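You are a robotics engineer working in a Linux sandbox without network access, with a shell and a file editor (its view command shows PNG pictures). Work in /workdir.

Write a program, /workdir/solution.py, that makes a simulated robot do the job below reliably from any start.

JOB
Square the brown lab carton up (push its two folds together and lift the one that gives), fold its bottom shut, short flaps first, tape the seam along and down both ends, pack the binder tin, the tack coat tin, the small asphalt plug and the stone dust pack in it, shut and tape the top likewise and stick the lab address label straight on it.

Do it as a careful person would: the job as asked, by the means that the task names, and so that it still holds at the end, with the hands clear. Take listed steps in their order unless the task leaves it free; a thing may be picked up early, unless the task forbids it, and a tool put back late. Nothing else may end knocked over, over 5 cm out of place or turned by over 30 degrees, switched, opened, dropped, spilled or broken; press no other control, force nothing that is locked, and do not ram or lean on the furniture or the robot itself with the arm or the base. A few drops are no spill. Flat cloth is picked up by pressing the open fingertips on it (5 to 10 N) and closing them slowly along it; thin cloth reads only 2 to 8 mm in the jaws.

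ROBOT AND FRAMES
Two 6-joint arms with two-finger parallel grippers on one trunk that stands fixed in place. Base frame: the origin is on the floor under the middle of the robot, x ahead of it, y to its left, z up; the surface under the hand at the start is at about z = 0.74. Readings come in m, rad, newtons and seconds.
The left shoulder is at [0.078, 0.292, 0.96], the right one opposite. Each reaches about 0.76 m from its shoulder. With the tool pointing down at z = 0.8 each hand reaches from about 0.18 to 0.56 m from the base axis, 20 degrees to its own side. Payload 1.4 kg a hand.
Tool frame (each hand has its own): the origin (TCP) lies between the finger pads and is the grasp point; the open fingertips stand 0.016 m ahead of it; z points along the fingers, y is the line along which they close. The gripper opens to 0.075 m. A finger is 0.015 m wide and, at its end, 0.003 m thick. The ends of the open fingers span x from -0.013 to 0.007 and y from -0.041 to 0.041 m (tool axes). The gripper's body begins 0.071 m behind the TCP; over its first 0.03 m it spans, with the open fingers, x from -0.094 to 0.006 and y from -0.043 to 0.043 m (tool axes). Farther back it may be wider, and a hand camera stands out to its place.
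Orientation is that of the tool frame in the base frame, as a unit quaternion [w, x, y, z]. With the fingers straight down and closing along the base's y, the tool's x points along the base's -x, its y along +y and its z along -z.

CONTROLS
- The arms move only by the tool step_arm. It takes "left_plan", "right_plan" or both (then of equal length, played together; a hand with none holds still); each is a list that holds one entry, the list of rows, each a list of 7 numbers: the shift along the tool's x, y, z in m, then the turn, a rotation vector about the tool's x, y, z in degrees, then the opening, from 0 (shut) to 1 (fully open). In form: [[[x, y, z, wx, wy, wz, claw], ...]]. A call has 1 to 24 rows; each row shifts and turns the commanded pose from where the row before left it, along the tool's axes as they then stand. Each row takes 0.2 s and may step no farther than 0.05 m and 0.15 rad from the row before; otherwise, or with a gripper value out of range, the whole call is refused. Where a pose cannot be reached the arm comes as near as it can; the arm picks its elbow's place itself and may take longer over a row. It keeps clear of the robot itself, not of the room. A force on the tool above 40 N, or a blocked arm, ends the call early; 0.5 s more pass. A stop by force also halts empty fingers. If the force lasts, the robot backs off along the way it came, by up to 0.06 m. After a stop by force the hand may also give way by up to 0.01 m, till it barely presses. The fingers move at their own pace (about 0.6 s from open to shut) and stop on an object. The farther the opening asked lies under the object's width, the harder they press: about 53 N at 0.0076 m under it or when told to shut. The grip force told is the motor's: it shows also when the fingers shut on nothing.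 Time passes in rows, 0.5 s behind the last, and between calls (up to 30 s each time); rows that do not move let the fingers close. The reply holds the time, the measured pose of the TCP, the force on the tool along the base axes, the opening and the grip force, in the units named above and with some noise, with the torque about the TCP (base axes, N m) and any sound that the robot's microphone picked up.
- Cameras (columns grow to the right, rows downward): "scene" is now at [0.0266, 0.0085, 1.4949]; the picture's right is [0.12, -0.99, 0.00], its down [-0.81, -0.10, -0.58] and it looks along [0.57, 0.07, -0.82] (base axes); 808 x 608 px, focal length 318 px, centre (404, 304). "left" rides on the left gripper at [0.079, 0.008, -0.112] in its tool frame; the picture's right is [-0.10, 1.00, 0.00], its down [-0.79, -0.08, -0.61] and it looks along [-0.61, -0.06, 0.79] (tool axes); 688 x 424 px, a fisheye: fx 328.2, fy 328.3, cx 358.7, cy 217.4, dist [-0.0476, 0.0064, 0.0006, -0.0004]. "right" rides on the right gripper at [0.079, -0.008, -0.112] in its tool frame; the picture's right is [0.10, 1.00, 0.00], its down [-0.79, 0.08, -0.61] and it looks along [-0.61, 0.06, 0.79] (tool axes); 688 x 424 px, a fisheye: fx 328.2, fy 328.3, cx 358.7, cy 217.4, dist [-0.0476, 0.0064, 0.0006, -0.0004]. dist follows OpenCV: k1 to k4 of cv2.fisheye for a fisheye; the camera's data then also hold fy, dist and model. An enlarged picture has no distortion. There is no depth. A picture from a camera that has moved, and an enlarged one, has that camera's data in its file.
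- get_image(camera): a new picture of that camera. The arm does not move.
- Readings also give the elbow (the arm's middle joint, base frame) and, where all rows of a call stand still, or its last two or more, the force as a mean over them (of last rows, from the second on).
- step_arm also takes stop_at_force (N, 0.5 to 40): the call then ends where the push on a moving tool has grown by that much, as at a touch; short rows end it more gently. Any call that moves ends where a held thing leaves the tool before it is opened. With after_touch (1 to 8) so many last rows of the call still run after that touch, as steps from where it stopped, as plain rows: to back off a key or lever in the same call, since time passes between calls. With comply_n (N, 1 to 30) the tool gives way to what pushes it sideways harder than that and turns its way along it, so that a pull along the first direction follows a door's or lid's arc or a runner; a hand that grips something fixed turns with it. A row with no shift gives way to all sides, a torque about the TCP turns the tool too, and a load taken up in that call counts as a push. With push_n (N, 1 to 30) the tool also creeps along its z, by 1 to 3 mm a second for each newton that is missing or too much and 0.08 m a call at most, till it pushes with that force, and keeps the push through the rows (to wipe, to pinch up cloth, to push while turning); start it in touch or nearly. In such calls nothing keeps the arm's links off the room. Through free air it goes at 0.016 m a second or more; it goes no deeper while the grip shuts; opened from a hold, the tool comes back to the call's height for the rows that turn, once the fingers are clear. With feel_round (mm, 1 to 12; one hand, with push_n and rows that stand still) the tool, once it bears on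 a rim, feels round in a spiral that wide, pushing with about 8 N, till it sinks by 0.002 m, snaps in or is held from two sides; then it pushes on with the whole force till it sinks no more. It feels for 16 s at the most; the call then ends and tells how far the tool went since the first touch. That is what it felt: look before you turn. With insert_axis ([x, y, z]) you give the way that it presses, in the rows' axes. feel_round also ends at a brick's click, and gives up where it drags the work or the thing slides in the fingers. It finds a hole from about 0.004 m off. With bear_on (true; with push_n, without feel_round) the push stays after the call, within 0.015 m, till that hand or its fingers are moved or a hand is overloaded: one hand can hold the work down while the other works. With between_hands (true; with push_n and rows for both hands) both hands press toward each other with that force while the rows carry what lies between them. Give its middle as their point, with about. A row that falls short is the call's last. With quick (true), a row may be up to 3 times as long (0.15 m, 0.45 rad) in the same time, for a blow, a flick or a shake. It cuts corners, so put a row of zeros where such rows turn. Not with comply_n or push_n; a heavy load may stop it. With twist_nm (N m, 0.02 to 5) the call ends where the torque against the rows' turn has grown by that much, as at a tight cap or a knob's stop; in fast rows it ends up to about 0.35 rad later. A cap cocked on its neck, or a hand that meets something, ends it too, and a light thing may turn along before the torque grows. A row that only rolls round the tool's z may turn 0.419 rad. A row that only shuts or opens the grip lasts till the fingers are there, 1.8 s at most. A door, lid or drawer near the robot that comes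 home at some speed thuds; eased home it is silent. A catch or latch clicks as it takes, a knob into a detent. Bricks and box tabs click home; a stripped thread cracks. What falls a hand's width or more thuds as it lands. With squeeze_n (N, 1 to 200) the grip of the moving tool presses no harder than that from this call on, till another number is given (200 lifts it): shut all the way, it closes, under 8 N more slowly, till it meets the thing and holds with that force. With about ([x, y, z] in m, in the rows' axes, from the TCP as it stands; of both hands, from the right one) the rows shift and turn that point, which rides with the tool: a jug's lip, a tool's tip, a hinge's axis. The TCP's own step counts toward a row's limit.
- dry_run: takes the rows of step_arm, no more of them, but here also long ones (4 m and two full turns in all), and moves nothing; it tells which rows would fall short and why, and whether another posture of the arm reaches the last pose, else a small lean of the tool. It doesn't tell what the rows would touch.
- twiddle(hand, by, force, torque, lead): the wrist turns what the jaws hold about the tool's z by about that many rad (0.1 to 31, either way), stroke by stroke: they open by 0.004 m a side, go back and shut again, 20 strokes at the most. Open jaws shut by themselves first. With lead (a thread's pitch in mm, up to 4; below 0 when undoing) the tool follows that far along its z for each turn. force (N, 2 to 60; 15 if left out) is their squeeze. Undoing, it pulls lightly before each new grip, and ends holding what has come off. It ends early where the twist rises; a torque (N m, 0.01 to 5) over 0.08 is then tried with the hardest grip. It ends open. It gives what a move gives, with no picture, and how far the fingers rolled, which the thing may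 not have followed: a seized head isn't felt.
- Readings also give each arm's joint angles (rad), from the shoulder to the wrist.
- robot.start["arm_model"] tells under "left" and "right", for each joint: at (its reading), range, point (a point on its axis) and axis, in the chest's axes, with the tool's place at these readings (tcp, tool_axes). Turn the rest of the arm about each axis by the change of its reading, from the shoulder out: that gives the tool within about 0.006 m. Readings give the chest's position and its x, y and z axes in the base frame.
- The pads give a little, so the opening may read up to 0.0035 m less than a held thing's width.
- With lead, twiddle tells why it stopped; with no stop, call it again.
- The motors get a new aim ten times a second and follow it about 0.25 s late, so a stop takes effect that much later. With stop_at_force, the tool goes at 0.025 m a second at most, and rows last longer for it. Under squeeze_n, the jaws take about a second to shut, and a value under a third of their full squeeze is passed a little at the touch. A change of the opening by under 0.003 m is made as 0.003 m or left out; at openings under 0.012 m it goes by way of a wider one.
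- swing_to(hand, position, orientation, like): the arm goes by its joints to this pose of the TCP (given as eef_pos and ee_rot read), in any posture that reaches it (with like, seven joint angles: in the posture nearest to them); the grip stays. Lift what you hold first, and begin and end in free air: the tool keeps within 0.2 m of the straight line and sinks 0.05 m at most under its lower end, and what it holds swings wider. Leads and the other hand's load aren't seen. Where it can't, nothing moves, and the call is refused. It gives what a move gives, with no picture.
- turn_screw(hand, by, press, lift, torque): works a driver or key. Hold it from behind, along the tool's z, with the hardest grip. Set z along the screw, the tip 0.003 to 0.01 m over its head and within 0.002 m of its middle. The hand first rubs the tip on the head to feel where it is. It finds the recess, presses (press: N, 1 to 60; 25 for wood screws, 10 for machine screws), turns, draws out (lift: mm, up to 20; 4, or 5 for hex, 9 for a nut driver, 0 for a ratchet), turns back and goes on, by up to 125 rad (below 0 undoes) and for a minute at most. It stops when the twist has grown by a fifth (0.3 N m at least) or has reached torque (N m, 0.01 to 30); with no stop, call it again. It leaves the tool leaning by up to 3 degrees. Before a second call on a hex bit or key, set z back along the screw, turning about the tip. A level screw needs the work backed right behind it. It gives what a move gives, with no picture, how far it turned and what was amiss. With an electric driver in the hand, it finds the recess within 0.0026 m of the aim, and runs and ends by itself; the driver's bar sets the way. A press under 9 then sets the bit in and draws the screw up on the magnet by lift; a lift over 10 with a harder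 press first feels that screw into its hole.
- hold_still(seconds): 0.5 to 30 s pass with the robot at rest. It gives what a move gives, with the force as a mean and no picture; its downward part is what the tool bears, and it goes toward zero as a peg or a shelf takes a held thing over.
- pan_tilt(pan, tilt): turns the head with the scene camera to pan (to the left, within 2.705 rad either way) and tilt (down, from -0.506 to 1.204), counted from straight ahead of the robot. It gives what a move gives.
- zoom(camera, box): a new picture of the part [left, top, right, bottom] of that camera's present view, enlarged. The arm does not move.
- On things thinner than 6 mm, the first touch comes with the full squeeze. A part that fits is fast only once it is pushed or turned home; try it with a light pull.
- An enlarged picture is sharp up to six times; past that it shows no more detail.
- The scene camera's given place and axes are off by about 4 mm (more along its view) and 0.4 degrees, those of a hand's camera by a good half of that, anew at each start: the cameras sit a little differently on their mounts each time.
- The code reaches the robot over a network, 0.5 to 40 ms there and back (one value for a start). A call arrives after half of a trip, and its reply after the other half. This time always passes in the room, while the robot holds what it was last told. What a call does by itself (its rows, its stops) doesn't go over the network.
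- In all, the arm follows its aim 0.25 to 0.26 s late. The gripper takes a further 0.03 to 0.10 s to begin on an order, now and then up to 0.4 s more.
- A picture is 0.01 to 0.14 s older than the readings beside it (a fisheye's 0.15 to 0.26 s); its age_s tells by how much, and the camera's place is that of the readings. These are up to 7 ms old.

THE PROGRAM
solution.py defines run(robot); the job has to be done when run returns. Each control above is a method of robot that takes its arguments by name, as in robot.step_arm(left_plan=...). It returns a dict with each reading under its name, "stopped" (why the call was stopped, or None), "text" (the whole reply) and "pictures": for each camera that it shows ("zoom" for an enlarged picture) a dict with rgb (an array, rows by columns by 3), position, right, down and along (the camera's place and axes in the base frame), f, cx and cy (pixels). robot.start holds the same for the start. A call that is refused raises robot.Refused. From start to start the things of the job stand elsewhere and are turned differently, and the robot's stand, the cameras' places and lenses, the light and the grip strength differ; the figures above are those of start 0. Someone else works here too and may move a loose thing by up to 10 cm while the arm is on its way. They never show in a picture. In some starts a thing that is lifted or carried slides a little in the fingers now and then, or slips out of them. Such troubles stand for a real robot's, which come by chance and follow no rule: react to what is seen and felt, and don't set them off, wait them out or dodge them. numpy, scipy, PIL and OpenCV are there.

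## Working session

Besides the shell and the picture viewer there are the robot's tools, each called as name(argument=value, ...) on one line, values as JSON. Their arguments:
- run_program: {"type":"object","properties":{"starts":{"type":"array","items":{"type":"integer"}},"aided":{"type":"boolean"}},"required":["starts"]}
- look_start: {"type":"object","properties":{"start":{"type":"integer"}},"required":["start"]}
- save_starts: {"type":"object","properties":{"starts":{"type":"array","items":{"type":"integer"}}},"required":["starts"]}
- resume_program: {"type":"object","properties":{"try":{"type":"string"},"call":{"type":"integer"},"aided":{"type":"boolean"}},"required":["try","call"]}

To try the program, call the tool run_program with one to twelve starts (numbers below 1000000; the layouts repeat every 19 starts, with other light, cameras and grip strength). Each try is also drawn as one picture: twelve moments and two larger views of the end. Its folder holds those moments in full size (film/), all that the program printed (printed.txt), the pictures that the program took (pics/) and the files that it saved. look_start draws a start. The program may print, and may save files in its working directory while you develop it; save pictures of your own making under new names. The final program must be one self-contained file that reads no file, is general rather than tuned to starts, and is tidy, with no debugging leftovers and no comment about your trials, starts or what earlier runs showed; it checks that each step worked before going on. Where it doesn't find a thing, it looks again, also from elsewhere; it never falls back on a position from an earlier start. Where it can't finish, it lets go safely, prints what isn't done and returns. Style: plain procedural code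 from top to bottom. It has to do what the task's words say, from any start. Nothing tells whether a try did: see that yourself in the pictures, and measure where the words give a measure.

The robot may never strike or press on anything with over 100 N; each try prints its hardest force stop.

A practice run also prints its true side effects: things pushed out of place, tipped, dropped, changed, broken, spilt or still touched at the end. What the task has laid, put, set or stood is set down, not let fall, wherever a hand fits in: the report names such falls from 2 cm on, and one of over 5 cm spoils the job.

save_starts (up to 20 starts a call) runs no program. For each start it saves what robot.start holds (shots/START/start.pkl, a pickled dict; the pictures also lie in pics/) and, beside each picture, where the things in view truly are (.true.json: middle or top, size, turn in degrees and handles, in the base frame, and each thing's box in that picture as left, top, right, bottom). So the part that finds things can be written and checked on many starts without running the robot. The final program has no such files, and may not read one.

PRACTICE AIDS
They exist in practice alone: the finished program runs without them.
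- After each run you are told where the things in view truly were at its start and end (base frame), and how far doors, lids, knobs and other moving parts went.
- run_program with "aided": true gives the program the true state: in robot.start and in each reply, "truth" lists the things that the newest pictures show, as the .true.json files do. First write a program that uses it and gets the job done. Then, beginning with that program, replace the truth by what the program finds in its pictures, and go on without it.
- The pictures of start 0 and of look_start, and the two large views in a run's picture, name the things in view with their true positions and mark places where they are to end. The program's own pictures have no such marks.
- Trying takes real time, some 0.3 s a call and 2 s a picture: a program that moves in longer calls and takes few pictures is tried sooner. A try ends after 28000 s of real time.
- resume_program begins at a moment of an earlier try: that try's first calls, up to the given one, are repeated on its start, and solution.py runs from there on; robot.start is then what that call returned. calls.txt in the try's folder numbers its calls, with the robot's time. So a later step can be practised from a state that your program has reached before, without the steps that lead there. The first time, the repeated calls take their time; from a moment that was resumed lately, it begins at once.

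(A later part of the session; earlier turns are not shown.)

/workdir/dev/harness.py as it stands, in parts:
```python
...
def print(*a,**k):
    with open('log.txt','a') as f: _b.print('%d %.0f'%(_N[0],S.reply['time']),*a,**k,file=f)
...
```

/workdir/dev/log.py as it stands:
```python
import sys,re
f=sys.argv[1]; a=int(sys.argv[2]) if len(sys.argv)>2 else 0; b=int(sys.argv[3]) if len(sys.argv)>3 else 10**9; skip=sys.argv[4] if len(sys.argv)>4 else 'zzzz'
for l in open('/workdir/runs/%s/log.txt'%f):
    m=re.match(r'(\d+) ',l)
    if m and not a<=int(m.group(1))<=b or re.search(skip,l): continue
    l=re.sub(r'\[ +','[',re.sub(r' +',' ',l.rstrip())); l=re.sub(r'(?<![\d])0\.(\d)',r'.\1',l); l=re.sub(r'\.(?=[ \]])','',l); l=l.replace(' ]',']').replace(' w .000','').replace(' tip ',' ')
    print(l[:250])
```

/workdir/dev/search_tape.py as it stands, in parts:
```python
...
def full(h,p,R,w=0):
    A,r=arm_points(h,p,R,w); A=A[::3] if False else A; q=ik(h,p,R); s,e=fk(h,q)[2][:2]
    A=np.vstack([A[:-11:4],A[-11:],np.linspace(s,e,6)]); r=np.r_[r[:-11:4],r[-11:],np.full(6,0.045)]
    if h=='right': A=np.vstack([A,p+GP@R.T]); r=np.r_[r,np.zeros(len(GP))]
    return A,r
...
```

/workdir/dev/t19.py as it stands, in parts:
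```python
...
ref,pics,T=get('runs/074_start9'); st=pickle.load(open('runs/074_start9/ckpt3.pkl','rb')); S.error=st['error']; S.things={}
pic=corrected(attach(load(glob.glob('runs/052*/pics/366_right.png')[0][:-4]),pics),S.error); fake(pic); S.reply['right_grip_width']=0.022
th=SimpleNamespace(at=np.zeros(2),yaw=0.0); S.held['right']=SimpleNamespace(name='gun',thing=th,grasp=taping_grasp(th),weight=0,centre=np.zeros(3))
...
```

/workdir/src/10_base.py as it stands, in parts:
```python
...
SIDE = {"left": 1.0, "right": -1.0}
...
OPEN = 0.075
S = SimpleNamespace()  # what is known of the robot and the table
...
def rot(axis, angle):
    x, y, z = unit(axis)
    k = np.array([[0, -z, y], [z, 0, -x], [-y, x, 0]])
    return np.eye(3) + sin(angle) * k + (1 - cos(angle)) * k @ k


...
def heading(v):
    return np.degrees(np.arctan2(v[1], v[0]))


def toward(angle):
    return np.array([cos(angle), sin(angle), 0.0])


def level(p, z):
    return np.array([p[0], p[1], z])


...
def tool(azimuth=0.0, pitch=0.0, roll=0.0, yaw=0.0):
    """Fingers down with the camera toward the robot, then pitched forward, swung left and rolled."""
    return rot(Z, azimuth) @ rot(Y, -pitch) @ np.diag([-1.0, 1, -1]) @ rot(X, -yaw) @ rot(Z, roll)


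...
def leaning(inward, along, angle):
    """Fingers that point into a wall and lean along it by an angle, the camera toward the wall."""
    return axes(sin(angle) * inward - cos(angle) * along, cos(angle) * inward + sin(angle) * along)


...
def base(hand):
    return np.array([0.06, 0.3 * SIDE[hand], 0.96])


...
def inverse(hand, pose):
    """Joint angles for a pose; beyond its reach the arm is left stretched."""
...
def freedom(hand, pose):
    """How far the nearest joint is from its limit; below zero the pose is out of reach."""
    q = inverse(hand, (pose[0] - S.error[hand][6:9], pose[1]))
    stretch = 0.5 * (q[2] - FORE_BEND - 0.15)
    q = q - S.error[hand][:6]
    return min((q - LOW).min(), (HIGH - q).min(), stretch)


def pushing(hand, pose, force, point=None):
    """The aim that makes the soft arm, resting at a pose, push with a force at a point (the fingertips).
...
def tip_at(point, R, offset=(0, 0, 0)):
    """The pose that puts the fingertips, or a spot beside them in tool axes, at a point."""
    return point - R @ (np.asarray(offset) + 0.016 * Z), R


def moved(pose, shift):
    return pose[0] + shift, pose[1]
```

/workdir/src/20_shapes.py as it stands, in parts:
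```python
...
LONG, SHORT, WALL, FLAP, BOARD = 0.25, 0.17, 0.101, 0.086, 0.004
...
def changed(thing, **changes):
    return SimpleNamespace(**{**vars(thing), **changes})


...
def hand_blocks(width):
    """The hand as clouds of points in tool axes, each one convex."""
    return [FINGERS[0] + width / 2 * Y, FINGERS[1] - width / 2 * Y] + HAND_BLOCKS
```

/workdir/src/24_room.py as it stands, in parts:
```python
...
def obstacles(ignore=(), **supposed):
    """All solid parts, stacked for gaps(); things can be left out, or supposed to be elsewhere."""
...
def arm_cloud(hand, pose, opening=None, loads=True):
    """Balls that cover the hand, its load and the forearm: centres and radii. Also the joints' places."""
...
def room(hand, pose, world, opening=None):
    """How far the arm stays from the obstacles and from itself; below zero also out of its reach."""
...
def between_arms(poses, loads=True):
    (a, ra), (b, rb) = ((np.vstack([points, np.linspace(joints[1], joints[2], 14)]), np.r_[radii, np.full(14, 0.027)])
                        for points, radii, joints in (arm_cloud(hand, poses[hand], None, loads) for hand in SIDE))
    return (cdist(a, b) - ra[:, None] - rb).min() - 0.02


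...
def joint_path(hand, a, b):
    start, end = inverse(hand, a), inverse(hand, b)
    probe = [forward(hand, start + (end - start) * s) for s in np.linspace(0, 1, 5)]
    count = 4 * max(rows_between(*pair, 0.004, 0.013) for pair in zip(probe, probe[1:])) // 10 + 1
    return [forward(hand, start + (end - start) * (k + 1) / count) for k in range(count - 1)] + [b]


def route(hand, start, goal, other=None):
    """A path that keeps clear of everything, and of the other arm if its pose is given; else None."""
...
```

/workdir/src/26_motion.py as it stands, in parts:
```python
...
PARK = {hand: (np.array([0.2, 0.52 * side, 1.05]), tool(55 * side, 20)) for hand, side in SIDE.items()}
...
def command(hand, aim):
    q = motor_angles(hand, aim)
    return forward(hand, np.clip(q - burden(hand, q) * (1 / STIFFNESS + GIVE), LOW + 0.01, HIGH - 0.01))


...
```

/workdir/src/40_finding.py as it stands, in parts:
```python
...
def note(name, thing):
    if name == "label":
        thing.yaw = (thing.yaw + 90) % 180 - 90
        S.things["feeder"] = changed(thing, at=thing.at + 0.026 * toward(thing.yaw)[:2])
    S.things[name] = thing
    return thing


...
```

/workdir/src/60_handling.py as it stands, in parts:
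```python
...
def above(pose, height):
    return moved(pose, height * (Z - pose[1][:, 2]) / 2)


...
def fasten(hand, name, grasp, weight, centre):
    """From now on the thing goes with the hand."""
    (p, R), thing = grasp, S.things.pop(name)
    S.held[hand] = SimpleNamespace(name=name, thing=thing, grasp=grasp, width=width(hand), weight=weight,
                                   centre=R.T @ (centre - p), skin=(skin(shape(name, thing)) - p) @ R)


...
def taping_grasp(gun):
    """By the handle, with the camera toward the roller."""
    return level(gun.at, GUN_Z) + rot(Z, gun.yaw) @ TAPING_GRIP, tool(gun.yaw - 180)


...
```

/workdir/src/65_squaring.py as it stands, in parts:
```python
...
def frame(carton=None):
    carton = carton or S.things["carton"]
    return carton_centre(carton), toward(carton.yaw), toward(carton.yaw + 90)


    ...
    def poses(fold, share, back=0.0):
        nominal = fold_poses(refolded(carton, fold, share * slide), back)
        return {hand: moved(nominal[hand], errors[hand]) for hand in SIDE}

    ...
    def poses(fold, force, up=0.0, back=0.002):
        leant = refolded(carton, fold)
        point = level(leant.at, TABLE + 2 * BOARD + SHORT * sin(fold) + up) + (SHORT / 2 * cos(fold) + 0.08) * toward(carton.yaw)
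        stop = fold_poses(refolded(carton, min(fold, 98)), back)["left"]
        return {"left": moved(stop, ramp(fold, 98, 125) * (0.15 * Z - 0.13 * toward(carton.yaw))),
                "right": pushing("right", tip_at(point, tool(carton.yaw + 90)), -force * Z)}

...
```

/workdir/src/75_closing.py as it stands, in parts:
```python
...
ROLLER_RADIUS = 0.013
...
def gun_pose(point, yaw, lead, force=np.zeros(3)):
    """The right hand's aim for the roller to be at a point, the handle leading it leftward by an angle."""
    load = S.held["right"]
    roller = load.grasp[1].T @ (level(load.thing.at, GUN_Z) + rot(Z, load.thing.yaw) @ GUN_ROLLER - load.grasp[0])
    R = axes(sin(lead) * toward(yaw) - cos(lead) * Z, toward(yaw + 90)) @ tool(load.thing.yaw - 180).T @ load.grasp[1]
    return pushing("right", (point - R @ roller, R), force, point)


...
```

```bash
cd /workdir; for s in 96 100 104 109; do echo "#### $s"; python3 dev/log.py 083_start$s 0 9999 'tape_s \d|  seen|choose|gauge|solved' | sed -n '/== step 9/,$p' | cut -c1-200; done
```

```text
#### 96
114 113 == step 9 square the carton up cpu 15
116 113 carton lying [.334 -.096] -90.3 fold .0 share .99 err [2 -3.4] .6 wall 2 bot -,-0,0,- top -,-,-,-
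118 113 carton lying [.333 -.095] -90.8 fold 2.0 share .98 err [1 -2.4] .2 wall 2 bot -,-0,0,- top -,-,-,-
120 121 carton lying [.334 -.095] -90.6 fold 2.0 share .98 err [2.2 -.9] .0 wall 2 bot 0,-0,0,- top 0,-,0,0
152 177 carton lying [.33 -.118] -92.5 fold 82.0 share .95 err [1.7 -1.7] -.5 wall 80 bot -,-0,0,- top -,-0,-,-
162 227 carton lying [.332 -.108] -91.3 fold 92.8 share .94 err [1.8 -1.7] .6 wall 93 bot -,0,0,- top -,0,-,-
162 227 == step 10 stand it bottom up cpu 19
164 227 carton lying [.332 -.108] -91.2 fold 92.9 share .94 err [1.8 -1.7] .7 wall 93 bot -,0,0,- top -,0,-,-
173 253 carton on flaps [.372 -.081] -87.9 fold 87.0 share .96 err [3.6 -2.7] 1.0 wall 88 bot -0,0,0,0 top 1,0,-0,-
173 253 == step 11 fold its bottom shut cpu 21
175 253 carton on flaps [.371 -.081] -87.9 fold 87.0 share .96 err [2.8 -2.7] 1.1 wall 88 bot -,0,-,- top -,0,-,-
183 273 carton on flaps [.39 -.121] -91.2 fold 91.1 share .96 err [2.7 -2.2] .3 wall 91 bot -0,0,0,0 top 1,0,-,-
191 304 carton on flaps [.39 -.123] -92.4 fold 90.0 share .97 err [4.7 -3.1] .7 wall 91 bot 93,86,0,0 top 1,0,-,-
199 334 carton on flaps [.395 -.124] -92.2 fold 90.0 share .97 err [3.1 -2.1] -.0 wall 89 bot 93,87,0,53 top -,0,-,-0
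206 360 == step 12 tape its bottom cpu 24
212 367 carton on flaps [.373 -.119] -91.8 fold 90.0 share .92 err [3.1 -2.4] .2 wall 89 bot -,88,-,52 top -,0,-,-
224 387 carton on flaps [.403 -.158] -91.8 fold 90.0 share .92 err [2.2 1.1] -1.5 wall 89 bot 93,88,52,52 top 1,0,-,-
249 412 carton on flaps [.405 -.156] -92.0 fold 90.0 share .96 err [3.3 2.1] -2.1 wall 89 bot 93,90,90,90 top 1,-,1,0
308 504 == step 13 turn it over cpu 27
312 510 carton lying [.447 -.16] -89.5 fold 90.0 share .96 err [51.6 -4.9] -.6 wall 90 bot -,90,-,90 top -,-,-,-
322 538 carton lying [.437 -.118] -89.1 fold 90.0 share .95 err [2.2 .1] 1.3 wall 90 bot 91,90,90,90 top 1,1,0,1
332 567 carton lying [.436 -.12] -89.9 fold 90.0 share .95 err [49.2 -1.8] .9 wall 90 bot -,-,-,90 top 1,1,0,1
342 595 carton lying [.435 -.121] -89.7 fold 90.0 share .97 err [86.6 -2.2] 1.2 wall 90 bot 90,90,90,90 top 2,1,0,1
349 619 turn_carton: the carton does not stand
353 626 carton on flaps [.386 -.12] -89.0 fold 90.0 share .97 err [2.6 -.3] 1.3 wall 90 bot 90,90,90,90 top 2,2,0,-
362 653 carton lying [.39 -.12] -90.0 fold 90.0 share .95 err [2.7 -.8] .2 wall 90 bot 90,90,90,90 top 1,1,1,1
372 681 carton lying [.436 -.12] -89.9 fold 90.0 share .96 err [49.6 -1.8] .7 wall 90 bot -,-,-,90 top 1,1,1,1
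382 709 carton lying [.438 -.121] -89.7 fold 90.0 share .97 err [87.2 -2.2] .9 wall 90 bot 90,90,90,90 top 2,1,1,1
389 733 turn_carton: the carton does not stand
393 740 carton on flaps [.385 -.12] -89.3 fold 90.0 share .97 err [2.7 -.7] .9 wall 90 bot 90,90,90,90 top 2,2,0,-
402 767 carton lying [.388 -.118] -89.4 fold 90.0 share .95 err [2.3 .7] .8 wall 90 bot 90,90,90,90 top 1,1,0,1
412 795 carton lying [.436 -.121] -89.3 fold 90.0 share .96 err [49.7 -2.7] 1.3 wall 90 bot -,-,-,90 top 1,1,0,1
422 824 carton lying [.35 -.123] -89.8 fold 90.0 share .96 err [2.2 -3.1] .3 wall 90 bot 90,90,89,90 top 1,1,0,1
429 847 turn_carton: the carton does not stand
433 854 carton on flaps [.368 -.081] -89.2 fold 90.0 share .96 err [4.3 -1.7] .7 wall 90 bot 90,90,89,90 top 1,1,-,-
442 881 carton lying [.386 -.118] -89.4 fold 90.0 share .95 err [2.2 .7] .5 wall 90 bot 90,90,89,90 top 1,1,0,1
452 910 carton lying [.35 -.121] -89.7 fold 90.0 share .96 err [-34.4 -3.2] .7 wall 90 bot -,-,-,90 top 1,1,0,1
462 938 carton lying [.416 -.081] -89.7 fold 90.0 share .97 err [86.6 -2.2] .9 wall 90 bot 90,90,-,90 top 1,1,0,-
469 962 turn_carton: the carton does not stand
471 969 FAILED turn it over
#### 100
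127 141 == step 9 square the carton up cpu 16
129 141 carton lying [.311 -.116] -89.1 fold 2.0 share .95 err [-1.5 .6] .0 wall - bot -,-,0,- top -,-,-,-
131 141 carton lying [.311 -.116] -89.1 fold 2.0 share .95 err [-1.5 1.1] .0 wall - bot -,-,0,- top -,-,-,-
133 147 carton lying [.311 -.116] -89.7 fold 2.0 share .95 err [-1.5 .1] -.6 wall 2 bot 0,-,0,0 top 0,-,0,0
168 204 carton lying [.311 -.117] -90.8 fold 82.2 share .95 err [-2.2 .8] -.7 wall 80 bot -,0,0,- top -,-0,-,-
178 254 carton lying [.313 -.105] -89.5 fold 90.0 share .94 err [-2 1.3] .6 wall 92 bot -,0,0,- top -,0,-,-
178 254 == step 10 stand it bottom up cpu 21
180 254 carton lying [.313 -.105] -89.5 fold 90.0 share .94 err [-2 1.3] .6 wall 92 bot -,0,0,- top -,0,-,-
189 280 carton on flaps [.366 -.079] -86.1 fold 86.2 share .94 err [-.1 .1] 1.3 wall 87 bot -0,0,0,- top 1,0,0,-
189 280 == step 11 fold its bottom shut cpu 23
191 280 carton on flaps [.366 -.079] -86.1 fold 86.2 share .94 err [.6 .3] 1.0 wall 87 bot -,0,-,- top -,0,-,-
199 300 carton on flaps [.39 -.118] -90.0 fold 90.2 share .94 err [.5 -1.2] 1.7 wall 92 bot -0,0,0,-0 top 1,0,-,-
207 332 carton on flaps [.39 -.118] -90.0 fold 90.0 share .95 err [.5 -1.2] 2.2 wall 92 bot 92,86,0,-0 top 1,0,-,-
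215 362 carton on flaps [.404 -.119] -90.0 fold 90.0 share .96 err [.6 -.6] .4 wall 89 bot 92,87,0,53 top -,0,-,-1
219 378 !! stopped stopped in row 24 (left hand): the arm was blocked (hand on something outside); the commanded pose is now the measured one
221 379 !! at [('fold_flaps', 1683), ('fold_long_flap', 1666), ('move', 546)] ('left', array([.477, -.154, 1.015]), [-1.0, 1.3, -.2]) ('right', array([.206, -.523, 1.034]), [.0, -.4, .0])
222 379 fold_flaps: the move was stopped: stopped in row 24 (left hand): the arm was blocked (hand on something outside); the commanded pose is now the measured one
227 388 carton on flaps [.384 -.123] -93.8 fold 90.0 share .94 err [3.5 -1] -.6 wall 88 bot -,86,-,53 top -,0,-,-
228 388 carton on flaps [.385 -.122] -93.8 fold 90.0 share .94 err [3.9 -.5] -.6 wall 88 bot -,86,-,53 top -,0,-,-
232 405 !! stopped stopped in row 24 (left hand): the arm was blocked; the commanded pose is now the measured one
234 406 !! at [('fold_flaps', 1683), ('fold_long_flap', 1666), ('move', 546)] ('left', array([.422, -.166, .953]), [-.5, 1.6, .1]) ('right', array([.207, -.522, 1.033]), [-.3, -.6, .6])
235 406 fold_flaps: the move was stopped: stopped in row 24 (left hand): the arm was blocked; the commanded pose is now the measured one
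240 416 carton on flaps [.366 -.123] -92.2 fold 90.0 share .91 err [4.1 .9] -.1 wall 88 bot -,89,-,52 top -,0,-,-
241 416 carton on flaps [.365 -.123] -92.4 fold 90.0 share .90 err [2.2 .4] -.2 wall 88 bot -,89,-,52 top -,0,-,-
248 442 == step 12 tape its bottom cpu 27
254 449 carton on flaps [.299 -.126] -96.1 fold 90.0 share .91 err [4.5 1.6] 1.0 wall 88 bot -,89,44,53 top -,-,-,-
266 469 carton on flaps [.405 -.16] -92.5 fold 90.0 share .91 err [5.1 .8] -2.4 wall 90 bot 91,87,44,52 top 1,-,-0,-
281 482 tape_seam: no free way was found for the arm
293 497 carton on flaps [.405 -.16] -92.5 fold 90.0 share .91 err [5.6 .8] -2.4 wall 90 bot -,87,-,52 top -,0,-,-
310 512 tape_seam: no free way was found for the arm
322 526 carton on flaps [.405 -.16] -93.5 fold 90.0 share .91 err [5.6 .8] -3.3 wall 90 bot -,87,-,52 top -,0,-,-
334 545 carton on flaps [.409 -.159] -92.7 fold 90.0 share .91 err [6.6 1.7] -4.6 wall 88 bot 91,89,44,52 top 1,-,-0,-
347 557 tape_seam: no free way was found for the arm
359 572 carton on flaps [.409 -.159] -93.9 fold 90.0 share .91 err [6.5 1.8] -5.8 wall 88 bot -,89,-,52 top -,0,-,-
371 591 carton on flaps [.409 -.159] -92.5 fold 90.0 share .91 err [6.6 1.2] -5.3 wall 88 bot 91,89,44,52 top 1,-,-0,-
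390 606 tape_seam: no free way was found for the arm
391 610 !! stopped stopped in row 1 (right hand): the held thing left the tool; the commanded pose is now the measured one
393 612 !! at [('withdraw', 1246), ('put_down', 1226), ('travel', 593)] ('left', array([.206, .526, 1.033]), [.1, .3, 1.4]) ('right', array([.166, -.656, .803]), [.5, 6.8, -.8])
394 612 withdraw: the move was stopped: stopped in row 1 (right hand): the held thing left the tool; the commanded pose is now the measured one
394 612 withdraw: the gun slipped out of the fingers
396 618 FAILED tape its bottom
#### 104
113 115 == step 9 square the carton up cpu 15
115 115 carton lying [.389 -.089] -88.3 fold -.4 share .99 wall - bot -,-0,-,- top -,-,-,-
117 115 carton lying [.388 -.088] -88.9 fold 2.0 share .98 wall - bot -,-0,-,- top -,-,-,-
119 123 carton lying [.388 -.088] -88.9 fold 2.0 share .98 err [2.2 -1.2] -.3 wall 2 bot 0,-0,0,- top 0,-,0,0
153 179 carton lying [.388 -.11] -90.3 fold 82.2 share .97 err [3.5 -.8] -.3 wall 80 bot -,-0,0,- top -,-,-,-
164 230 carton lying [.387 -.102] -88.7 fold 92.8 share .96 err [1.6 -1] 1.2 wall 93 bot -,0,-,- top -,-,-,-
164 230 == step 10 stand it bottom up cpu 19
167 230 carton lying [.387 -.102] -88.9 fold 93.0 share .96 wall 93 bot -,0,-,- top -,-,-,-
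177 260 carton on flaps [.396 -.12] -90.2 fold 90.7 share .96 err [4.1 -1.4] 1.0 wall 91 bot 0,0,0,0 top 1,0,0,0
177 260 == step 11 fold its bottom shut cpu 22
179 260 carton on flaps [.396 -.12] -90.2 fold 90.7 share .96 err [4.4 -1.4] .8 wall 91 bot -,0,-,0 top -,0,-,-
187 292 carton on flaps [.397 -.12] -90.5 fold 90.0 share .96 err [4.1 -1.9] .7 wall 91 bot 96,87,0,0 top 1,0,-,-
195 322 carton on flaps [.401 -.12] -90.3 fold 90.0 share .97 err [3.1 -1.9] .4 wall 90 bot 95,88,0,53 top -,0,-,-0
202 349 == step 12 tape its bottom cpu 23
208 355 carton on flaps [.389 -.121] -91.7 fold 90.0 share .93 err [4.1 -2.8] .3 wall 90 bot -,88,-,52 top -,0,-,-
220 375 carton on flaps [.405 -.16] -90.8 fold 90.0 share .92 err [4.1 -2.4] -.6 wall 90 bot 95,88,52,52 top 1,0,-,-
245 401 carton on flaps [.407 -.16] -90.7 fold 90.0 share .96 err [5.5 -2.4] -.7 wall 90 bot 95,90,90,90 top 1,-,1,1
272 451 !! at [('attempt', 2038), ('tape_seam', 1758), ('travel', 593)] ('left', array([.455, -.115, .991]), [-9.3, 8.9, -5.2]) ('right', array([.428, .181, .978]), [-.5, -.7, -3.9])
273 451 tape_seam: the move was stopped: left hand out of reach, approached as far as the arm can: row 13 (row 13: the arm would meet the other arm; short by .032 m and .087 rad)
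275 453 !! at [('attempt', 2044), ('withdraw', 1241), ('move', 546)] ('left', array([.454, -.115, .991]), [-1.2, 1.4, -1.3]) ('right', array([.428, .181, .978]), [-.1, -.4, -4.4])
276 453 withdraw: the move was stopped: right hand out of reach, approached as far as the arm can: row 2 (row 2: the arm would meet the other arm; short by .01 m and .0 rad)
278 455 !! at [('attempt', 2044), ('withdraw', 1241), ('move', 546)] ('left', array([.454, -.115, .991]), [-.3, -.2, .5]) ('right', array([.428, .181, .978]), [.5, .6, -3.8])
279 455 withdraw: the move was stopped: right hand out of reach, approached as far as the arm can: row 2 (row 2: the arm would meet the other arm; short by .01 m and .0 rad)
281 457 !! at [('attempt', 2044), ('withdraw', 1241), ('move', 546)] ('left', array([.455, -.114, .991]), [-.3, -.7, 1.1]) ('right', array([.427, .181, .978]), [.2, .1, -3.7])
282 457 withdraw: the move was stopped: right hand out of reach, approached as far as the arm can: row 2 (row 2: the arm would meet the other arm; short by .01 m and .0 rad)
304 498 carton on flaps [.405 -.164] -91.2 fold 90.0 share .96 err [4.1 -.9] -1.3 wall 90 bot -,92,90,90 top -,0,1,1
307 503 tape_seam: the gun is no longer where it was
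322 521 carton on flaps [.405 -.165] -90.0 fold 90.0 share .96 err [4.1 -2.8] -.0 wall 90 bot -,92,-,90 top -,0,-,-
353 550 carton on flaps [.406 -.163] -90.3 fold 90.0 share .96 err [.5 -.3] -.1 wall 90 bot 95,92,90,90 top 1,-,-,-2
381 601 !! at [('attempt', 2038), ('tape_seam', 1758), ('travel', 593)] ('left', array([.448, -.118, .994]), [-6.6, 8.9, -5.2]) ('right', array([.42 , .18 , .975]), [-.4, -3.2, -2.5])
382 601 tape_seam: the move was stopped: left hand out of reach, approached as far as the arm can: row 13 (row 13: the arm would meet the other arm; short by .034 m and .087 rad)
384 603 !! at [('attempt', 2044), ('withdraw', 1241), ('move', 546)] ('left', array([.449, -.118, .995]), [-.2, 1.2, -1.1]) ('right', array([.42 , .18 , .975]), [.2, -3.5, -3.5])
385 603 withdraw: the move was stopped: right hand out of reach, approached as far as the arm can: row 2 (row 2: the arm would meet the other arm; short by .011 m and .0 rad)
387 604 !! at [('attempt', 2044), ('withdraw', 1241), ('move', 546)] ('left', array([.449, -.118, .995]), [-.2, -.6, -.2]) ('right', array([.42 , .18 , .975]), [.2, .0, -2.7])
388 604 withdraw: the move was stopped: right hand out of reach, approached as far as the arm can: row 2 (row 2: the arm would meet the other arm; short by .008 m and .0 rad)
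390 606 !! at [('attempt', 2044), ('withdraw', 1241), ('move', 546)] ('left', array([.449, -.118, .995]), [.2, .5, -.2]) ('right', array([.42 , .18 , .975]), [.6, -.8, -3.5])
391 606 withdraw: the move was stopped: right hand out of reach, approached as far as the arm can: row 2 (row 2: the arm would meet the other arm; short by .01 m and .0 rad)
413 648 carton on flaps [.405 -.169] -90.6 fold 90.0 share .96 err [4.1 -1.8] -.6 wall 90 bot -,92,90,90 top -,0,1,1
416 652 tape_seam: the gun is no longer where it was
426 671 FAILED tape its bottom
#### 109
129 150 == step 9 square the carton up cpu 16
131 150 carton lying [.313 -.174] -89.8 fold .6 share .97 err [-.5 -.9] .4 wall - bot -,-,0,- top -,-,0,-
133 150 carton lying [.313 -.173] -90.1 fold 2.0 share .97 err [-.5 -.4] .1 wall - bot -,-,0,- top -,-,0,-
135 158 carton lying [.313 -.173] -90.1 fold 2.0 share .97 err [-.5 -.4] .1 wall 2 bot 0,-,0,0 top 0,-,0,0
167 215 carton lying [.314 -.171] -89.9 fold 85.0 share .96 err [-.9 -1.2] -.8 wall 83 bot -,0,0,- top -,0,-0,-
167 215 == step 10 stand it bottom up cpu 19
169 215 carton lying [.315 -.171] -90.1 fold 85.2 share .96 err [0 -1.2] -.9 wall 83 bot -,0,0,- top -,0,-0,-
179 245 carton on flaps [.37 -.081] -86.0 fold 84.8 share .95 err [4.1 -1.9] .8 wall 85 bot 0,0,0,- top 1,0,-,-
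179 245 == step 11 fold its bottom shut cpu 22
181 245 carton on flaps [.37 -.08] -85.8 fold 84.6 share .95 err [3.2 -1.2] 1.3 wall 85 bot -,0,-,- top -,0,-,-
189 265 carton on flaps [.39 -.121] -90.5 fold 90.4 share .96 err [3.7 -1.3] .6 wall 90 bot 0,0,0,0 top 1,0,-,-
197 297 carton on flaps [.388 -.121] -91.4 fold 90.0 share .96 err [4.6 -1.8] 1.0 wall 90 bot 93,88,0,0 top 1,0,-,-
205 327 carton on flaps [.391 -.12] -91.4 fold 90.0 share .97 err [2.6 -.8] .5 wall 89 bot 93,88,0,53 top -,0,-,-0
212 353 == step 12 tape its bottom cpu 24
218 360 carton on flaps [.371 -.116] -93.9 fold 90.0 share .93 err [5 -.2] -.8 wall 88 bot -,89,-,53 top -,0,-,-
231 380 carton on flaps [.405 -.16] -90.7 fold 90.0 share .93 err [2.7 .2] -.5 wall 89 bot -,88,-,53 top -,0,-,-
256 406 carton on flaps [.406 -.159] -90.4 fold 90.0 share .96 err [3.7 1.6] -.2 wall 89 bot 92,90,90,90 top 1,-,-,0
315 501 == step 13 turn it over cpu 28
320 507 carton lying [.447 -.157] -88.5 fold 90.0 share .96 err [50.6 -2.9] -.3 wall 89 bot -,90,-,90 top -,-,-,-
330 539 carton lying [.414 -.128] -100.8 fold 90.0 share .94 err [2.9 -.9] .4 wall 89 bot -,90,-,- top -,2,-,0
341 572 carton lying [.418 -.128] -100.2 fold 90.0 share .95 err [49.2 -10.1] 2.0 wall 89 bot -,-,-,- top -,1,-,-
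352 605 carton lying [.413 -.128] -100.1 fold 90.0 share .96 err [85.2 -16] 1.0 wall 89 bot -,90,-,- top -,1,-,-
359 631 turn_carton: the carton does not stand
364 639 carton on flaps [.369 -.12] -100.8 fold 90.0 share .96 err [4 -1.6] .4 wall 89 bot -,90,-,90 top -,2,-,-
374 667 carton lying [.39 -.118] -88.2 fold 90.0 share .95 err [2.2 1.1] 1.5 wall 89 bot 90,90,90,90 top 1,1,-,1
385 699 carton lying [.415 -.132] -100.8 fold 90.0 share .95 err [50.4 -11.6] .4 wall 89 bot -,-,-,- top -,1,-,-
396 733 carton lying [.412 -.13] -99.7 fold 90.0 share .97 err [84.7 -16.4] .5 wall 89 bot -,90,-,- top -,1,-,-
403 759 turn_carton: the carton does not stand
408 767 carton on flaps [.367 -.12] -99.2 fold 90.0 share .96 err [4.6 0] .9 wall 89 bot -,90,-,90 top -,2,-,-
418 795 carton lying [.388 -.119] -88.3 fold 90.0 share .94 err [1.7 1.6] 1.4 wall 89 bot 90,90,89,90 top 1,1,-,1
429 827 carton lying [.413 -.131] -100.8 fold 90.0 share .95 err [49.3 -11.5] 1.3 wall 89 bot -,-,-,- top -,1,-,-
440 860 carton lying [.333 -.116] -99.8 fold 90.0 share .96 err [3 -.5] .3 wall 89 bot -,90,-,- top -,1,-,-
447 884 turn_carton: the carton does not stand
450 889 carton on flaps [.368 -.08] -88.2 fold 90.0 share .96 err [2.7 .1] 1.1 wall 89 bot 90,90,89,- top 1,1,-,-
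460 918 carton lying [.387 -.12] -88.2 fold 90.0 share .94 err [2.1 1.6] 1.5 wall 89 bot 90,90,89,90 top 1,1,-,1
471 950 carton lying [.412 -.132] -100.8 fold 90.0 share .96 err [49.2 -11.1] 1.4 wall 89 bot -,-,-,- top -,1,-,-
482 983 carton lying [.415 -.132] -100.2 fold 90.0 share .97 err [85.1 -17.5] -.0 wall 89 bot -,90,-,- top -,1,-,-
489 1009 turn_carton: the carton does not stand
492 1017 FAILED turn it over
```

```bash
cd /workdir; python3 dev/log.py 083_start96 236 308 '  seen|gauge' | cut -c1-135 | grep -v "^2[345][0-9] .* tape_s"; python3 dev/log.py 083_start104 245 272 'tape_s \d'; python3 dev/log.py 083_start109 256 315 'tape_s \d';  python3 dev/log.py 083_start100 266 281 | cut -c1-150; ls runs/083_start96/pics | wc -l; ls runs/083_start96/pics | tail -75 | head -24 | tr '\n' ' '
```

```text
249 412 carton on flaps [.405 -.156] -92.0 fold 90.0 share .96 err [3.3 2.1] -2.1 wall 89 bot 93,90,90,90 top 1,-,1,0
249 412 choose tape the left wall 85 34
261 434 tape_s 1748 r [.413 -.231 1.122] off [18 -0 85] F [-1 -2 5] w .022 gun [.392 -.241 1.078] y69.0 t91 | [.402 -.158 .876] -89.9 w
263 438 tape_s 1752 l [.404 -.05 .986] off [-3 -2 -5] F [-1 -0 -2] w .075 | [.402 -.158 .876] -89.9 wall 90 bot 93,91,90,90 top 1,-,1,0
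267 448 tape_s 1754 r [.421 -.034 1.119] off [1 -9 33] F [-2 -5 1] w .022 gun [.401 -.072 1.086] y-89.0 t92 | [.402 -.158 .876] -90.4 w
270 454 tape_s 1755 r [.429 .132 .993] off [2 -5 19] F [-3 -11 3] w .022 gun [.41 .082 1.005] y-92.0 t91 | [.402 -.158 .876] -90.4 wall
272 457 tape_s 1756 r [.43 .177 .985] off [2 -4 8] F [-1 -5 -4] w .022 gun [.411 .126 .991] y-92.0 t92 | [.402 -.165 .876] -89.9 wall 9
274 458 tape_s 1757 r [.43 .184 .98] off [2 -3 8] F [-4 -12 -2] w .022 gun [.412 .134 .992] y-92.0 t91 | [.402 -.165 .876] -89.9 wall 9
277 465 tape_s 1759 l [.436 -.115 .926] off [31 -52 67] F [4 -6 12] | [.403 -.166 .876] -90.4 wall 90 bot 93,91,90,90 top 1,-,1,0 , rip
279 466 tape_s 1760 r [.429 .181 .962] off [1 -1 11] F [-1 -1 -4] w .022 gun [.41 .131 .973] y-92.0 t91 | [.403 -.166 .876] -90.4 wall 
281 469 tape_s 1761 r [.428 .159 .948] off [-3 20 6] F [3 12 -6] w .022 gun [.405 .112 .962] y-94.0 t92 | [.403 -.166 .876] -90.4 wall 
283 471 tape_s 1762 r [.427 .16 .926] off [-4 21 14] F [-1 6 -3] w .022 gun [.404 .113 .942] y-94.0 t92 | [.403 -.166 .876] -90.4 wall 
285 474 tape_s 1763 r [.429 .192 .927] off [1 -3 9] F [-5 -16 0] w .022 gun [.411 .14 .939] y-93.0 t92 | [.403 -.166 .876] -90.4 wall 9
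287 477 tape_s 1764 l [.434 -.117 .958] off [-2 0 -3] F [-6 7 -4] | [.396 -.155 .876] -89.3 wall 90 bot 93,90,90,90 top 1,-,-0,- riprip
291 487 tape_s 1766 r [.422 .055 1.176] off [-1 0 1] F [3 9 -3] w .022 gun [.4 .028 1.135] y-88.0 t92 | [.396 -.155 .876] -88.9 wall 90
293 490 tape_s 1767 r [.411 -.29 1.187] off [-0 -1 9] F [2 2 0] w .022 gun [.393 -.301 1.14] y-5.0 t93 | [.396 -.155 .876] -89.3 wall 9
298 498 tape_s 1771 r [.304 -.671 .774] off [-2 -0 6] F [-3 6 -3] w .022 gun [.327 -.619 .791] y43.0 t1 | [.396 -.155 .876] -88.9 wall 
300 498 tape_s 1771 r [.305 -.67 .768] off [-2 0 6] F [0 -2 -4] w .022 gun [.328 -.62 .784] y43.0 t1 | [.396 -.155 .876] -88.9 wall 90 
302 500 tape_s 1771 r [.306 -.671 .755] off [-1 -1 7] F [-1 1 -3] w .022 gun [.329 -.62 .771] y43.0 t1 | [.396 -.155 .876] -88.9 wall 9
304 501 tape_s 1771 r [.307 -.672 .755] off [-0 -1 8] F [2 -6 0] w .022 | [.396 -.155 .876] -88.9 wall 90 bot -,-,-,- top -,-,-,- eard:
306 502 tape_s 1771 r [.305 -.672 .753] off [-2 -2 5] F [-1 0 1] w .050 | [.396 -.155 .876] -88.9 wall 90 bot -,-,-,- top -,-,-,- eard:
308 504 tape_s 1771 r [.306 -.668 .813] off [-1 3 -4] F [-5 8 -2] w .050 | [.396 -.155 .876] -88.9 wall 90 bot -,90,-,- top -,-,-,- ear
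308 504 == step 13 turn it over cpu 27
245 401 carton on flaps [.407 -.16] -90.7 fold 90.0 share .96 err [5.5 -2.4] -.7 wall 90 bot 95,90,90,90 top 1,-,1,1
245 401 choose tape the left wall 85 26
248 407 regauge [.004 0 -2.46] .98
272 451 !! at [('attempt', 2038), ('tape_seam', 1758), ('travel', 593)] ('left', array([.455, -.115, .991]), [-9.3, 8.9, -5.2]) ('right', array([.428, .181, .978]), [-.5, -.7, -3.9])
256 406 carton on flaps [.406 -.159] -90.4 fold 90.0 share .96 err [3.7 1.6] -.2 wall 89 bot 92,90,90,90 top 1,-,-,0
256 406 choose tape the left wall 85 25
258 411 regauge [.001 0 -.57] .96
301 486 regauge [-.004 0 2.07] .99
315 501 == step 13 turn it over cpu 28
266 469 carton on flaps [.405 -.16] -92.5 fold 90.0 share .91 err [5.1 .8] -2.4 wall 90 bot 91,87,44,52 top 1,-,-0,-
266 469 choose put the carton (.41 -.16 -90) 92
269 474 seen right gun err [-2.3 -.3] -.6 share .98 vis .45
271 475 tape_s 1716 r [.153 -.654 .778] off [0 0 2] F [2 0 2] w .051 | [.4 -.161 .876] -90.1 wall 90 bot -,-,-,- top -,-,-,-
273 476 tape_s 1716 r [.153 -.653 .758] off [-0 1 2] F [0 3 1] w .051 | [.4 -.161 .876] -90.1 wall 90 bot -,-,-,- top -,-,-,-
275 477 tape_s 1716 r [.153 -.653 .756] off [-0 2 1] F [-0 7 1] w .051 | [.4 -.161 .876] -90.1 wall 90 bot -,-,-,- top -,-,-,-
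277 479 tape_s 1716 r [.153 -.654 .755] off [0 1 1] F [1 2 -0] w .022 | None None wall - bot -,-,-,- top -,-,-,-
279 480 regauge [-0 0 -.18] .99
281 482 tape_s 1718 r [.153 -.654 .794] off [0 0 -2] F [-1 2 -6] w .022 gun [.196 -.613 .808] y27.0 t0 | [.4 -.161 .876] -90.1 wall 90 bot -,-,-,- top
281 482 tape_seam: no free way was found for the arm
324
329_scene.png 331_scene.json 331_scene.png 333_scene.json 333_scene.png 335_scene.json 335_scene.png 337_scene.json 337_scene.png 339_scene.json 339_scene.png 342_scene.json 342_scene.png 343_zoom.json 343_zoom.png 353_scene.json 353_scene.png 354_zoom.json 354_zoom.png 363_scene.json 363_scene.png 364_zoom.json 364_zoom.png 373_scene.json 
```

View /workdir/runs/083_start96/film.png

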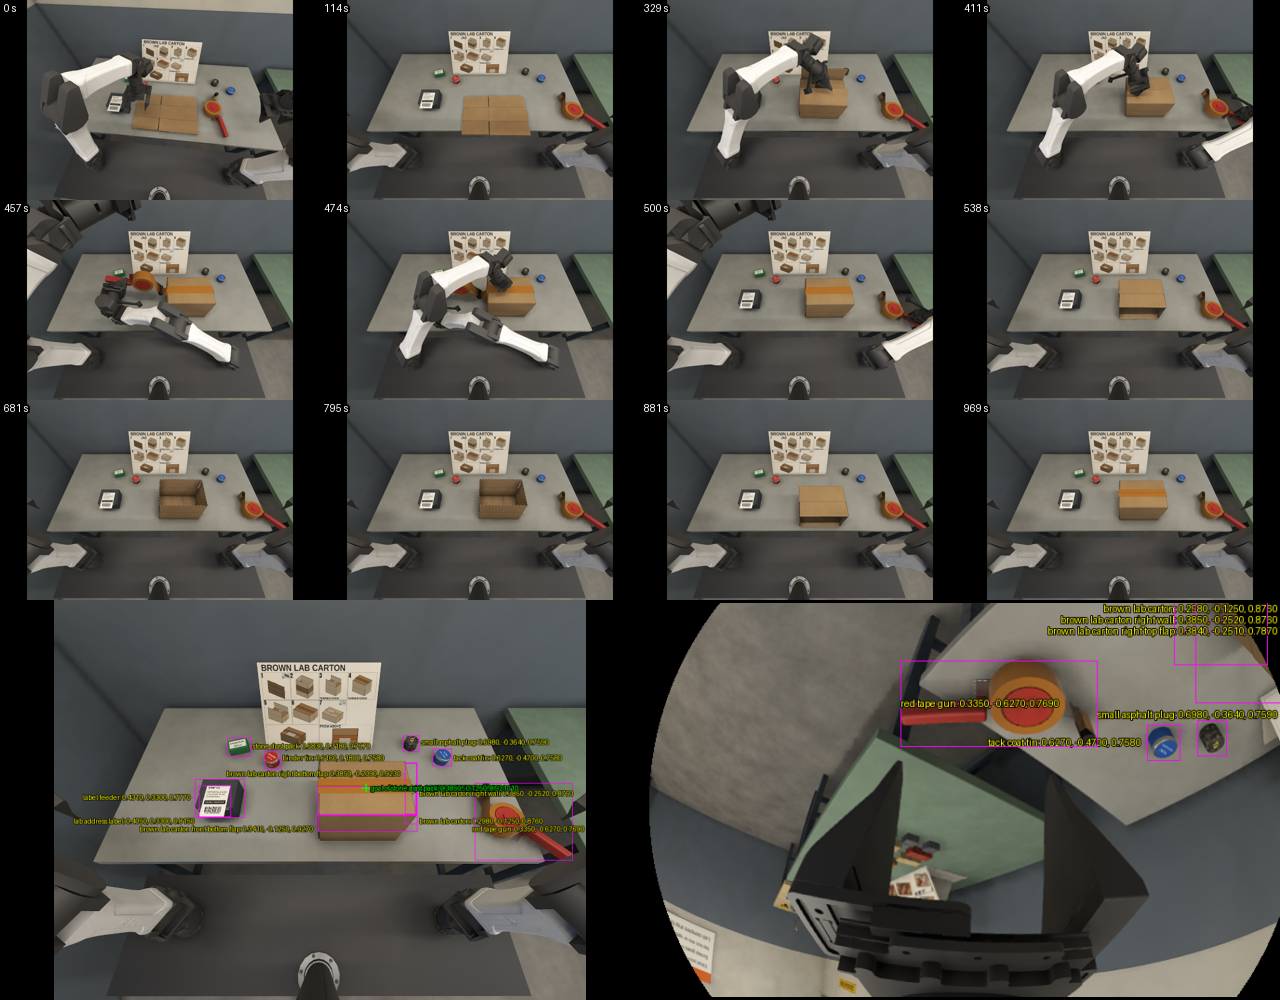

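```bash
cd /workdir; cat > dev/lib.py <<'EOF'
import glob,pickle,sys,numpy as np
np.set_printoptions(precision=3,suppress=True,linewidth=200)
for f in sorted(glob.glob('/workdir/src/[0-9]*.py')): exec(compile(open(f).read(),f,'exec'))
def load(run,n):
    vars(S).clear(); vars(S).update(pickle.load(open(f'/workdir/runs/{run}/ckpt{n}.pkl','rb')))
EOF
cat > /tmp/a.py <<'EOF'
exec(open('/workdir/dev/lib.py').read())
def detail(poses):
    o=[]
    cl=[]
    for hand in SIDE:
        points,radii,joints=arm_cloud(hand,poses[hand],0.0 if hand=='left' else 0.022,False)
        n=len(points)-10; bl=hand_blocks(0.0); names=sum([[nm]*len(b) for nm,b in zip(('f','f','plate','b1','b2','cam','stalk'),bl)],[])+['fore%d'%i for i in range(8)]+['wr1','wr2']+['up%d'%i for i in range(14)]
        cl.append((np.vstack([points,np.linspace(joints[1],joints[2],14)]),np.r_[radii,np.full(14,0.027)],np.array(names)))
    (a,ra,na),(b,rb,nb)=cl; D=cdist(a,b)-ra[:,None]-rb; seen={}
    for k in np.argsort(D.ravel())[:3000]:
        i,j=np.unravel_index(k,D.shape); key=(na[i].rstrip('0123456789') if na[i][0] in 'fu' else na[i],nb[j].rstrip('0123456789') if nb[j][0] in 'fu' else nb[j])
        seen.setdefault(key,(na[i],nb[j],round(D[i,j]*1000)))
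    return [' '.join(map(str,v)) for v in list(seen.values())[:4]]
for run,at,yaw in(('083_start96',(.405,-.156),-92),('083_start104',(.407,-.16),-90.7),('083_start109',(.406,-.159),-90.4)):
    load(run,12); S.reply={'right_grip_width':0.022}; print(run,[np.degrees(S.error[h][:6]).round(1) for h in SIDE],[S.error[h][6:9] for h in SIDE])
    g=S.things['gun']; gr=taping_grasp(g); fasten('right','gun',gr,4.9,level(g.at,gr[0][2])+0.01*toward(g.yaw))
    c=note('carton',changed(S.things['carton'],at=np.array(at),yaw=yaw)); centre,u,v=frame(); top=WALL/2+BOARD+ROLLER_RADIUS
    point = centre + (WALL / 2 + BOARD) * Z - 0.04 * u + 0.03 * v
    brace = tip_at(point, tool(heading(point - base("left")), 25, 95, -15))
    for lead in(77,85,93,100):
      r=gun_pose(centre-0.157*u+(top-0.021)*Z-0.002*v,yaw,lead)
      for nm,l in(('+.065',moved(brace,0.065*Z)),('brace',brace),('push',pushing('left',brace,-12*Z-3*u))):
        if lead==85 or nm=='brace': print('  ',lead,nm,'cmd',detail({'left':command('left',l),'right':command('right',r)}),'true',detail({'left':l,'right':r})[0])
EOF
python3 /tmp/a.py
```

```text
083_start96 [array([ 0.5, -1. ,  0.2,  4. ,  0.2, -0.5]), array([-0.5, -0.4,  0.3, -3.6,  2.7, -0.6])] [array([ 0.01 ,  0.002, -0.003]), array([-0.015, -0.001,  0.006])]
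   77 brace cmd ['up10 fore6 47', 'fore1 fore5 47', 'up9 b2 51', 'up8 wr1 52'] true up8 b2 48
   85 +.065 cmd ['up9 fore6 49', 'up8 b2 54', 'up7 wr1 60', 'fore0 fore5 63'] true up8 fore6 52
   85 brace cmd ['up8 fore6 62', 'up8 b2 63', 'up7 wr1 69', 'fore2 fore4 72'] true up7 b2 64
   85 push cmd ['up9 fore6 49', 'fore2 fore4 53', 'up8 b2 53', 'up7 wr1 59'] true up8 fore6 54
   93 brace cmd ['up7 b2 77', 'up7 fore6 80', 'up5 wr1 86', 'up5 wr2 97'] true up5 b2 80
   100 brace cmd ['up6 b2 91', 'up6 fore6 98', 'up4 wr1 102', 'up4 wr2 111'] true up5 b2 94
083_start104 [array([ 0.6, -0.1, -0.2,  0.1, -0.4, -2.1]), array([ 0. , -0.7, -0.4,  3.4, -1.2,  0.6])] [array([ 0.   , -0.002,  0.004]), array([ 0.012,  0.002, -0.003])]
   77 brace cmd ['up9 b2 16', 'up8 wr1 23', 'up9 fore7 29', 'up8 wr2 30'] true up8 b2 40
   85 +.065 cmd ['up8 b2 23', 'up7 wr1 30', 'up8 fore7 33', 'up7 wr2 39'] true up7 b2 45
   85 brace cmd ['up8 b2 32', 'up7 wr1 40', 'up7 fore7 46', 'up6 wr2 46'] true up7 b2 56
   85 push cmd ['up8 b2 22', 'up7 wr1 29', 'up8 fore7 33', 'up7 wr2 38'] true up7 b2 46
   93 brace cmd ['up6 b2 47', 'up6 wr1 59', 'up5 wr2 62', 'up6 fore7 65'] true up5 b2 73
   100 brace cmd ['up5 b2 62', 'up4 wr1 76', 'up4 wr2 78', 'up6 fore6 83'] true up4 b2 88
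083_start109 [array([-0.1, -0.7, -0.1,  2.5,  1.2, -1.9]), array([ 0.1, -0.8, -0.4, -0.5, -1.2,  0.2])] [array([ 0.009, -0.003, -0.003]), array([-0.004,  0.004, -0.002])]
   77 brace cmd ['up9 b2 36', 'up8 wr1 41', 'up9 fore7 44', 'fore2 fore5 49'] true up8 b2 39
   85 +.065 cmd ['up8 b2 43', 'up7 wr1 48', 'up8 fore7 49', 'up7 wr2 58'] true up7 b2 44
   85 brace cmd ['up8 b2 51', 'up7 wr1 57', 'up7 fore7 60', 'up6 wr2 65'] true up7 b2 54
   85 push cmd ['up8 b2 41', 'up7 wr1 47', 'up8 fore7 48', 'fore2 fore4 54'] true up7 b2 45
   93 brace cmd ['up6 b2 66', 'up6 wr1 75', 'up6 fore7 78', 'up5 wr2 81'] true up5 b2 71
   100 brace cmd ['up5 b2 80', 'up4 wr1 92', 'up6 fore6 95', 'up4 wr2 95'] true up4 b2 86
```

```bash
cd /workdir; cat > /tmp/a.py <<'EOF'
exec(open('/workdir/dev/lib.py').read())
load('083_start100',12); S.reply={'right_grip_width':0.022}; print(S.things['carton'],S.aim['left'][0],S.claw, [np.degrees(S.error[h][:6]).round(1) for h in SIDE])
g=S.things['gun']; gr=taping_grasp(g); fasten('right','gun',gr,4.9,level(g.at,gr[0][2])+0.01*toward(g.yaw))
c=note('carton',changed(S.things['carton'],at=np.array((.405,-.16)),yaw=-92.5)); centre,u,v=frame()
rest = tip_at(centre + (WALL / 2 + BOARD) * Z - 0.06 * u, leaning(u, -Z, 55) @ rot(Z, 180)); goal=moved(rest,0.075*Z)
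S.claw['left']=OPEN
print(freedom('left',goal),inverse('left',goal),room('left',goal,obstacles()),room('left',PARK['left'],obstacles()),between_arms({'left':goal,'right':above(gr,0.04)}))
print(route('left',PARK['left'],goal,above(gr,0.04)) is not None)
for p in joint_path('left',PARK['left'],goal): print(round(1000*room('left',p,obstacles())),end=' ')
EOF
python3 /tmp/a.py; python3 dev/log.py 083_start100 200 232 | cut -c1-150; grep -n "^2[01][0-9] " runs/083_start100/calls.txt | cut -c1-200 | tail -12
```

```text
namespace(at=array([ 0.365, -0.123]), yaw=np.float64(-92.35000000000001), stance='on flaps', fold=np.float64(90.0), upper=(90, 90, 50, 50), lower=(0, 0, 0, 0)) [ 0.41  -0.152  1.038] {'left': 0.0, 'right': 0.0} [array([ 0.3, -1. , -0.5, -5.9,  0.3, -0.8]), array([-0.4, -0.9,  0. ,  1.4,  0.8, -4.2])]
-0.075 [-0.758  0.983  0.24   1.489 -0.448  0.757] -0.03 0.06506474898987795 0.3133425505295868
False
61 56 51 45 39 33 26 19 11 3 -7 -18 -31 -50 -91 -83 -76 -68 -61 -54 -46 -39 -32 -30 207 332 carton on flaps [.39 -.118] -90.0 fold 90.0 share .95 err [.5 -1.2] 2.2 wall 92 bot 92,86,0,-0 top 1,0,-,-
215 362 carton on flaps [.404 -.119] -90.0 fold 90.0 share .96 err [.6 -.6] .4 wall 89 bot 92,87,0,53 top -,0,-,-1
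219 378 !! stopped stopped in row 24 (left hand): the arm was blocked (hand on something outside); the commanded pose is now the measured one
221 379 !! at [('fold_flaps', 1683), ('fold_long_flap', 1666), ('move', 546)] ('left', array([.477, -.154, 1.015]), [-1.0, 1.3, -.2]) ('right', array(
222 379 fold_flaps: the move was stopped: stopped in row 24 (left hand): the arm was blocked (hand on something outside); the commanded pose is now th
227 388 carton on flaps [.384 -.123] -93.8 fold 90.0 share .94 err [3.5 -1] -.6 wall 88 bot -,86,-,53 top -,0,-,-
227 388 choose put the carton (.39 -.12 -90) 107
228 388 carton on flaps [.385 -.122] -93.8 fold 90.0 share .94 err [3.9 -.5] -.6 wall 88 bot -,86,-,53 top -,0,-,-
232 405 !! stopped stopped in row 24 (left hand): the arm was blocked; the commanded pose is now the measured one
208:208 337.1 s step_arm
209:209 340.1 s step_arm
210:210 345.4 s step_arm
211:211 346.5 s step_arm
212:212 353.1 s hold_still
213:213 356.2 s step_arm
214:214 361.6 s step_arm
215:215 361.6 s zoom
216:216 367.2 s step_arm
217:217 368.5 s step_arm
218:218 372.0 s step_arm
219:219 377.9 s step_arm
```

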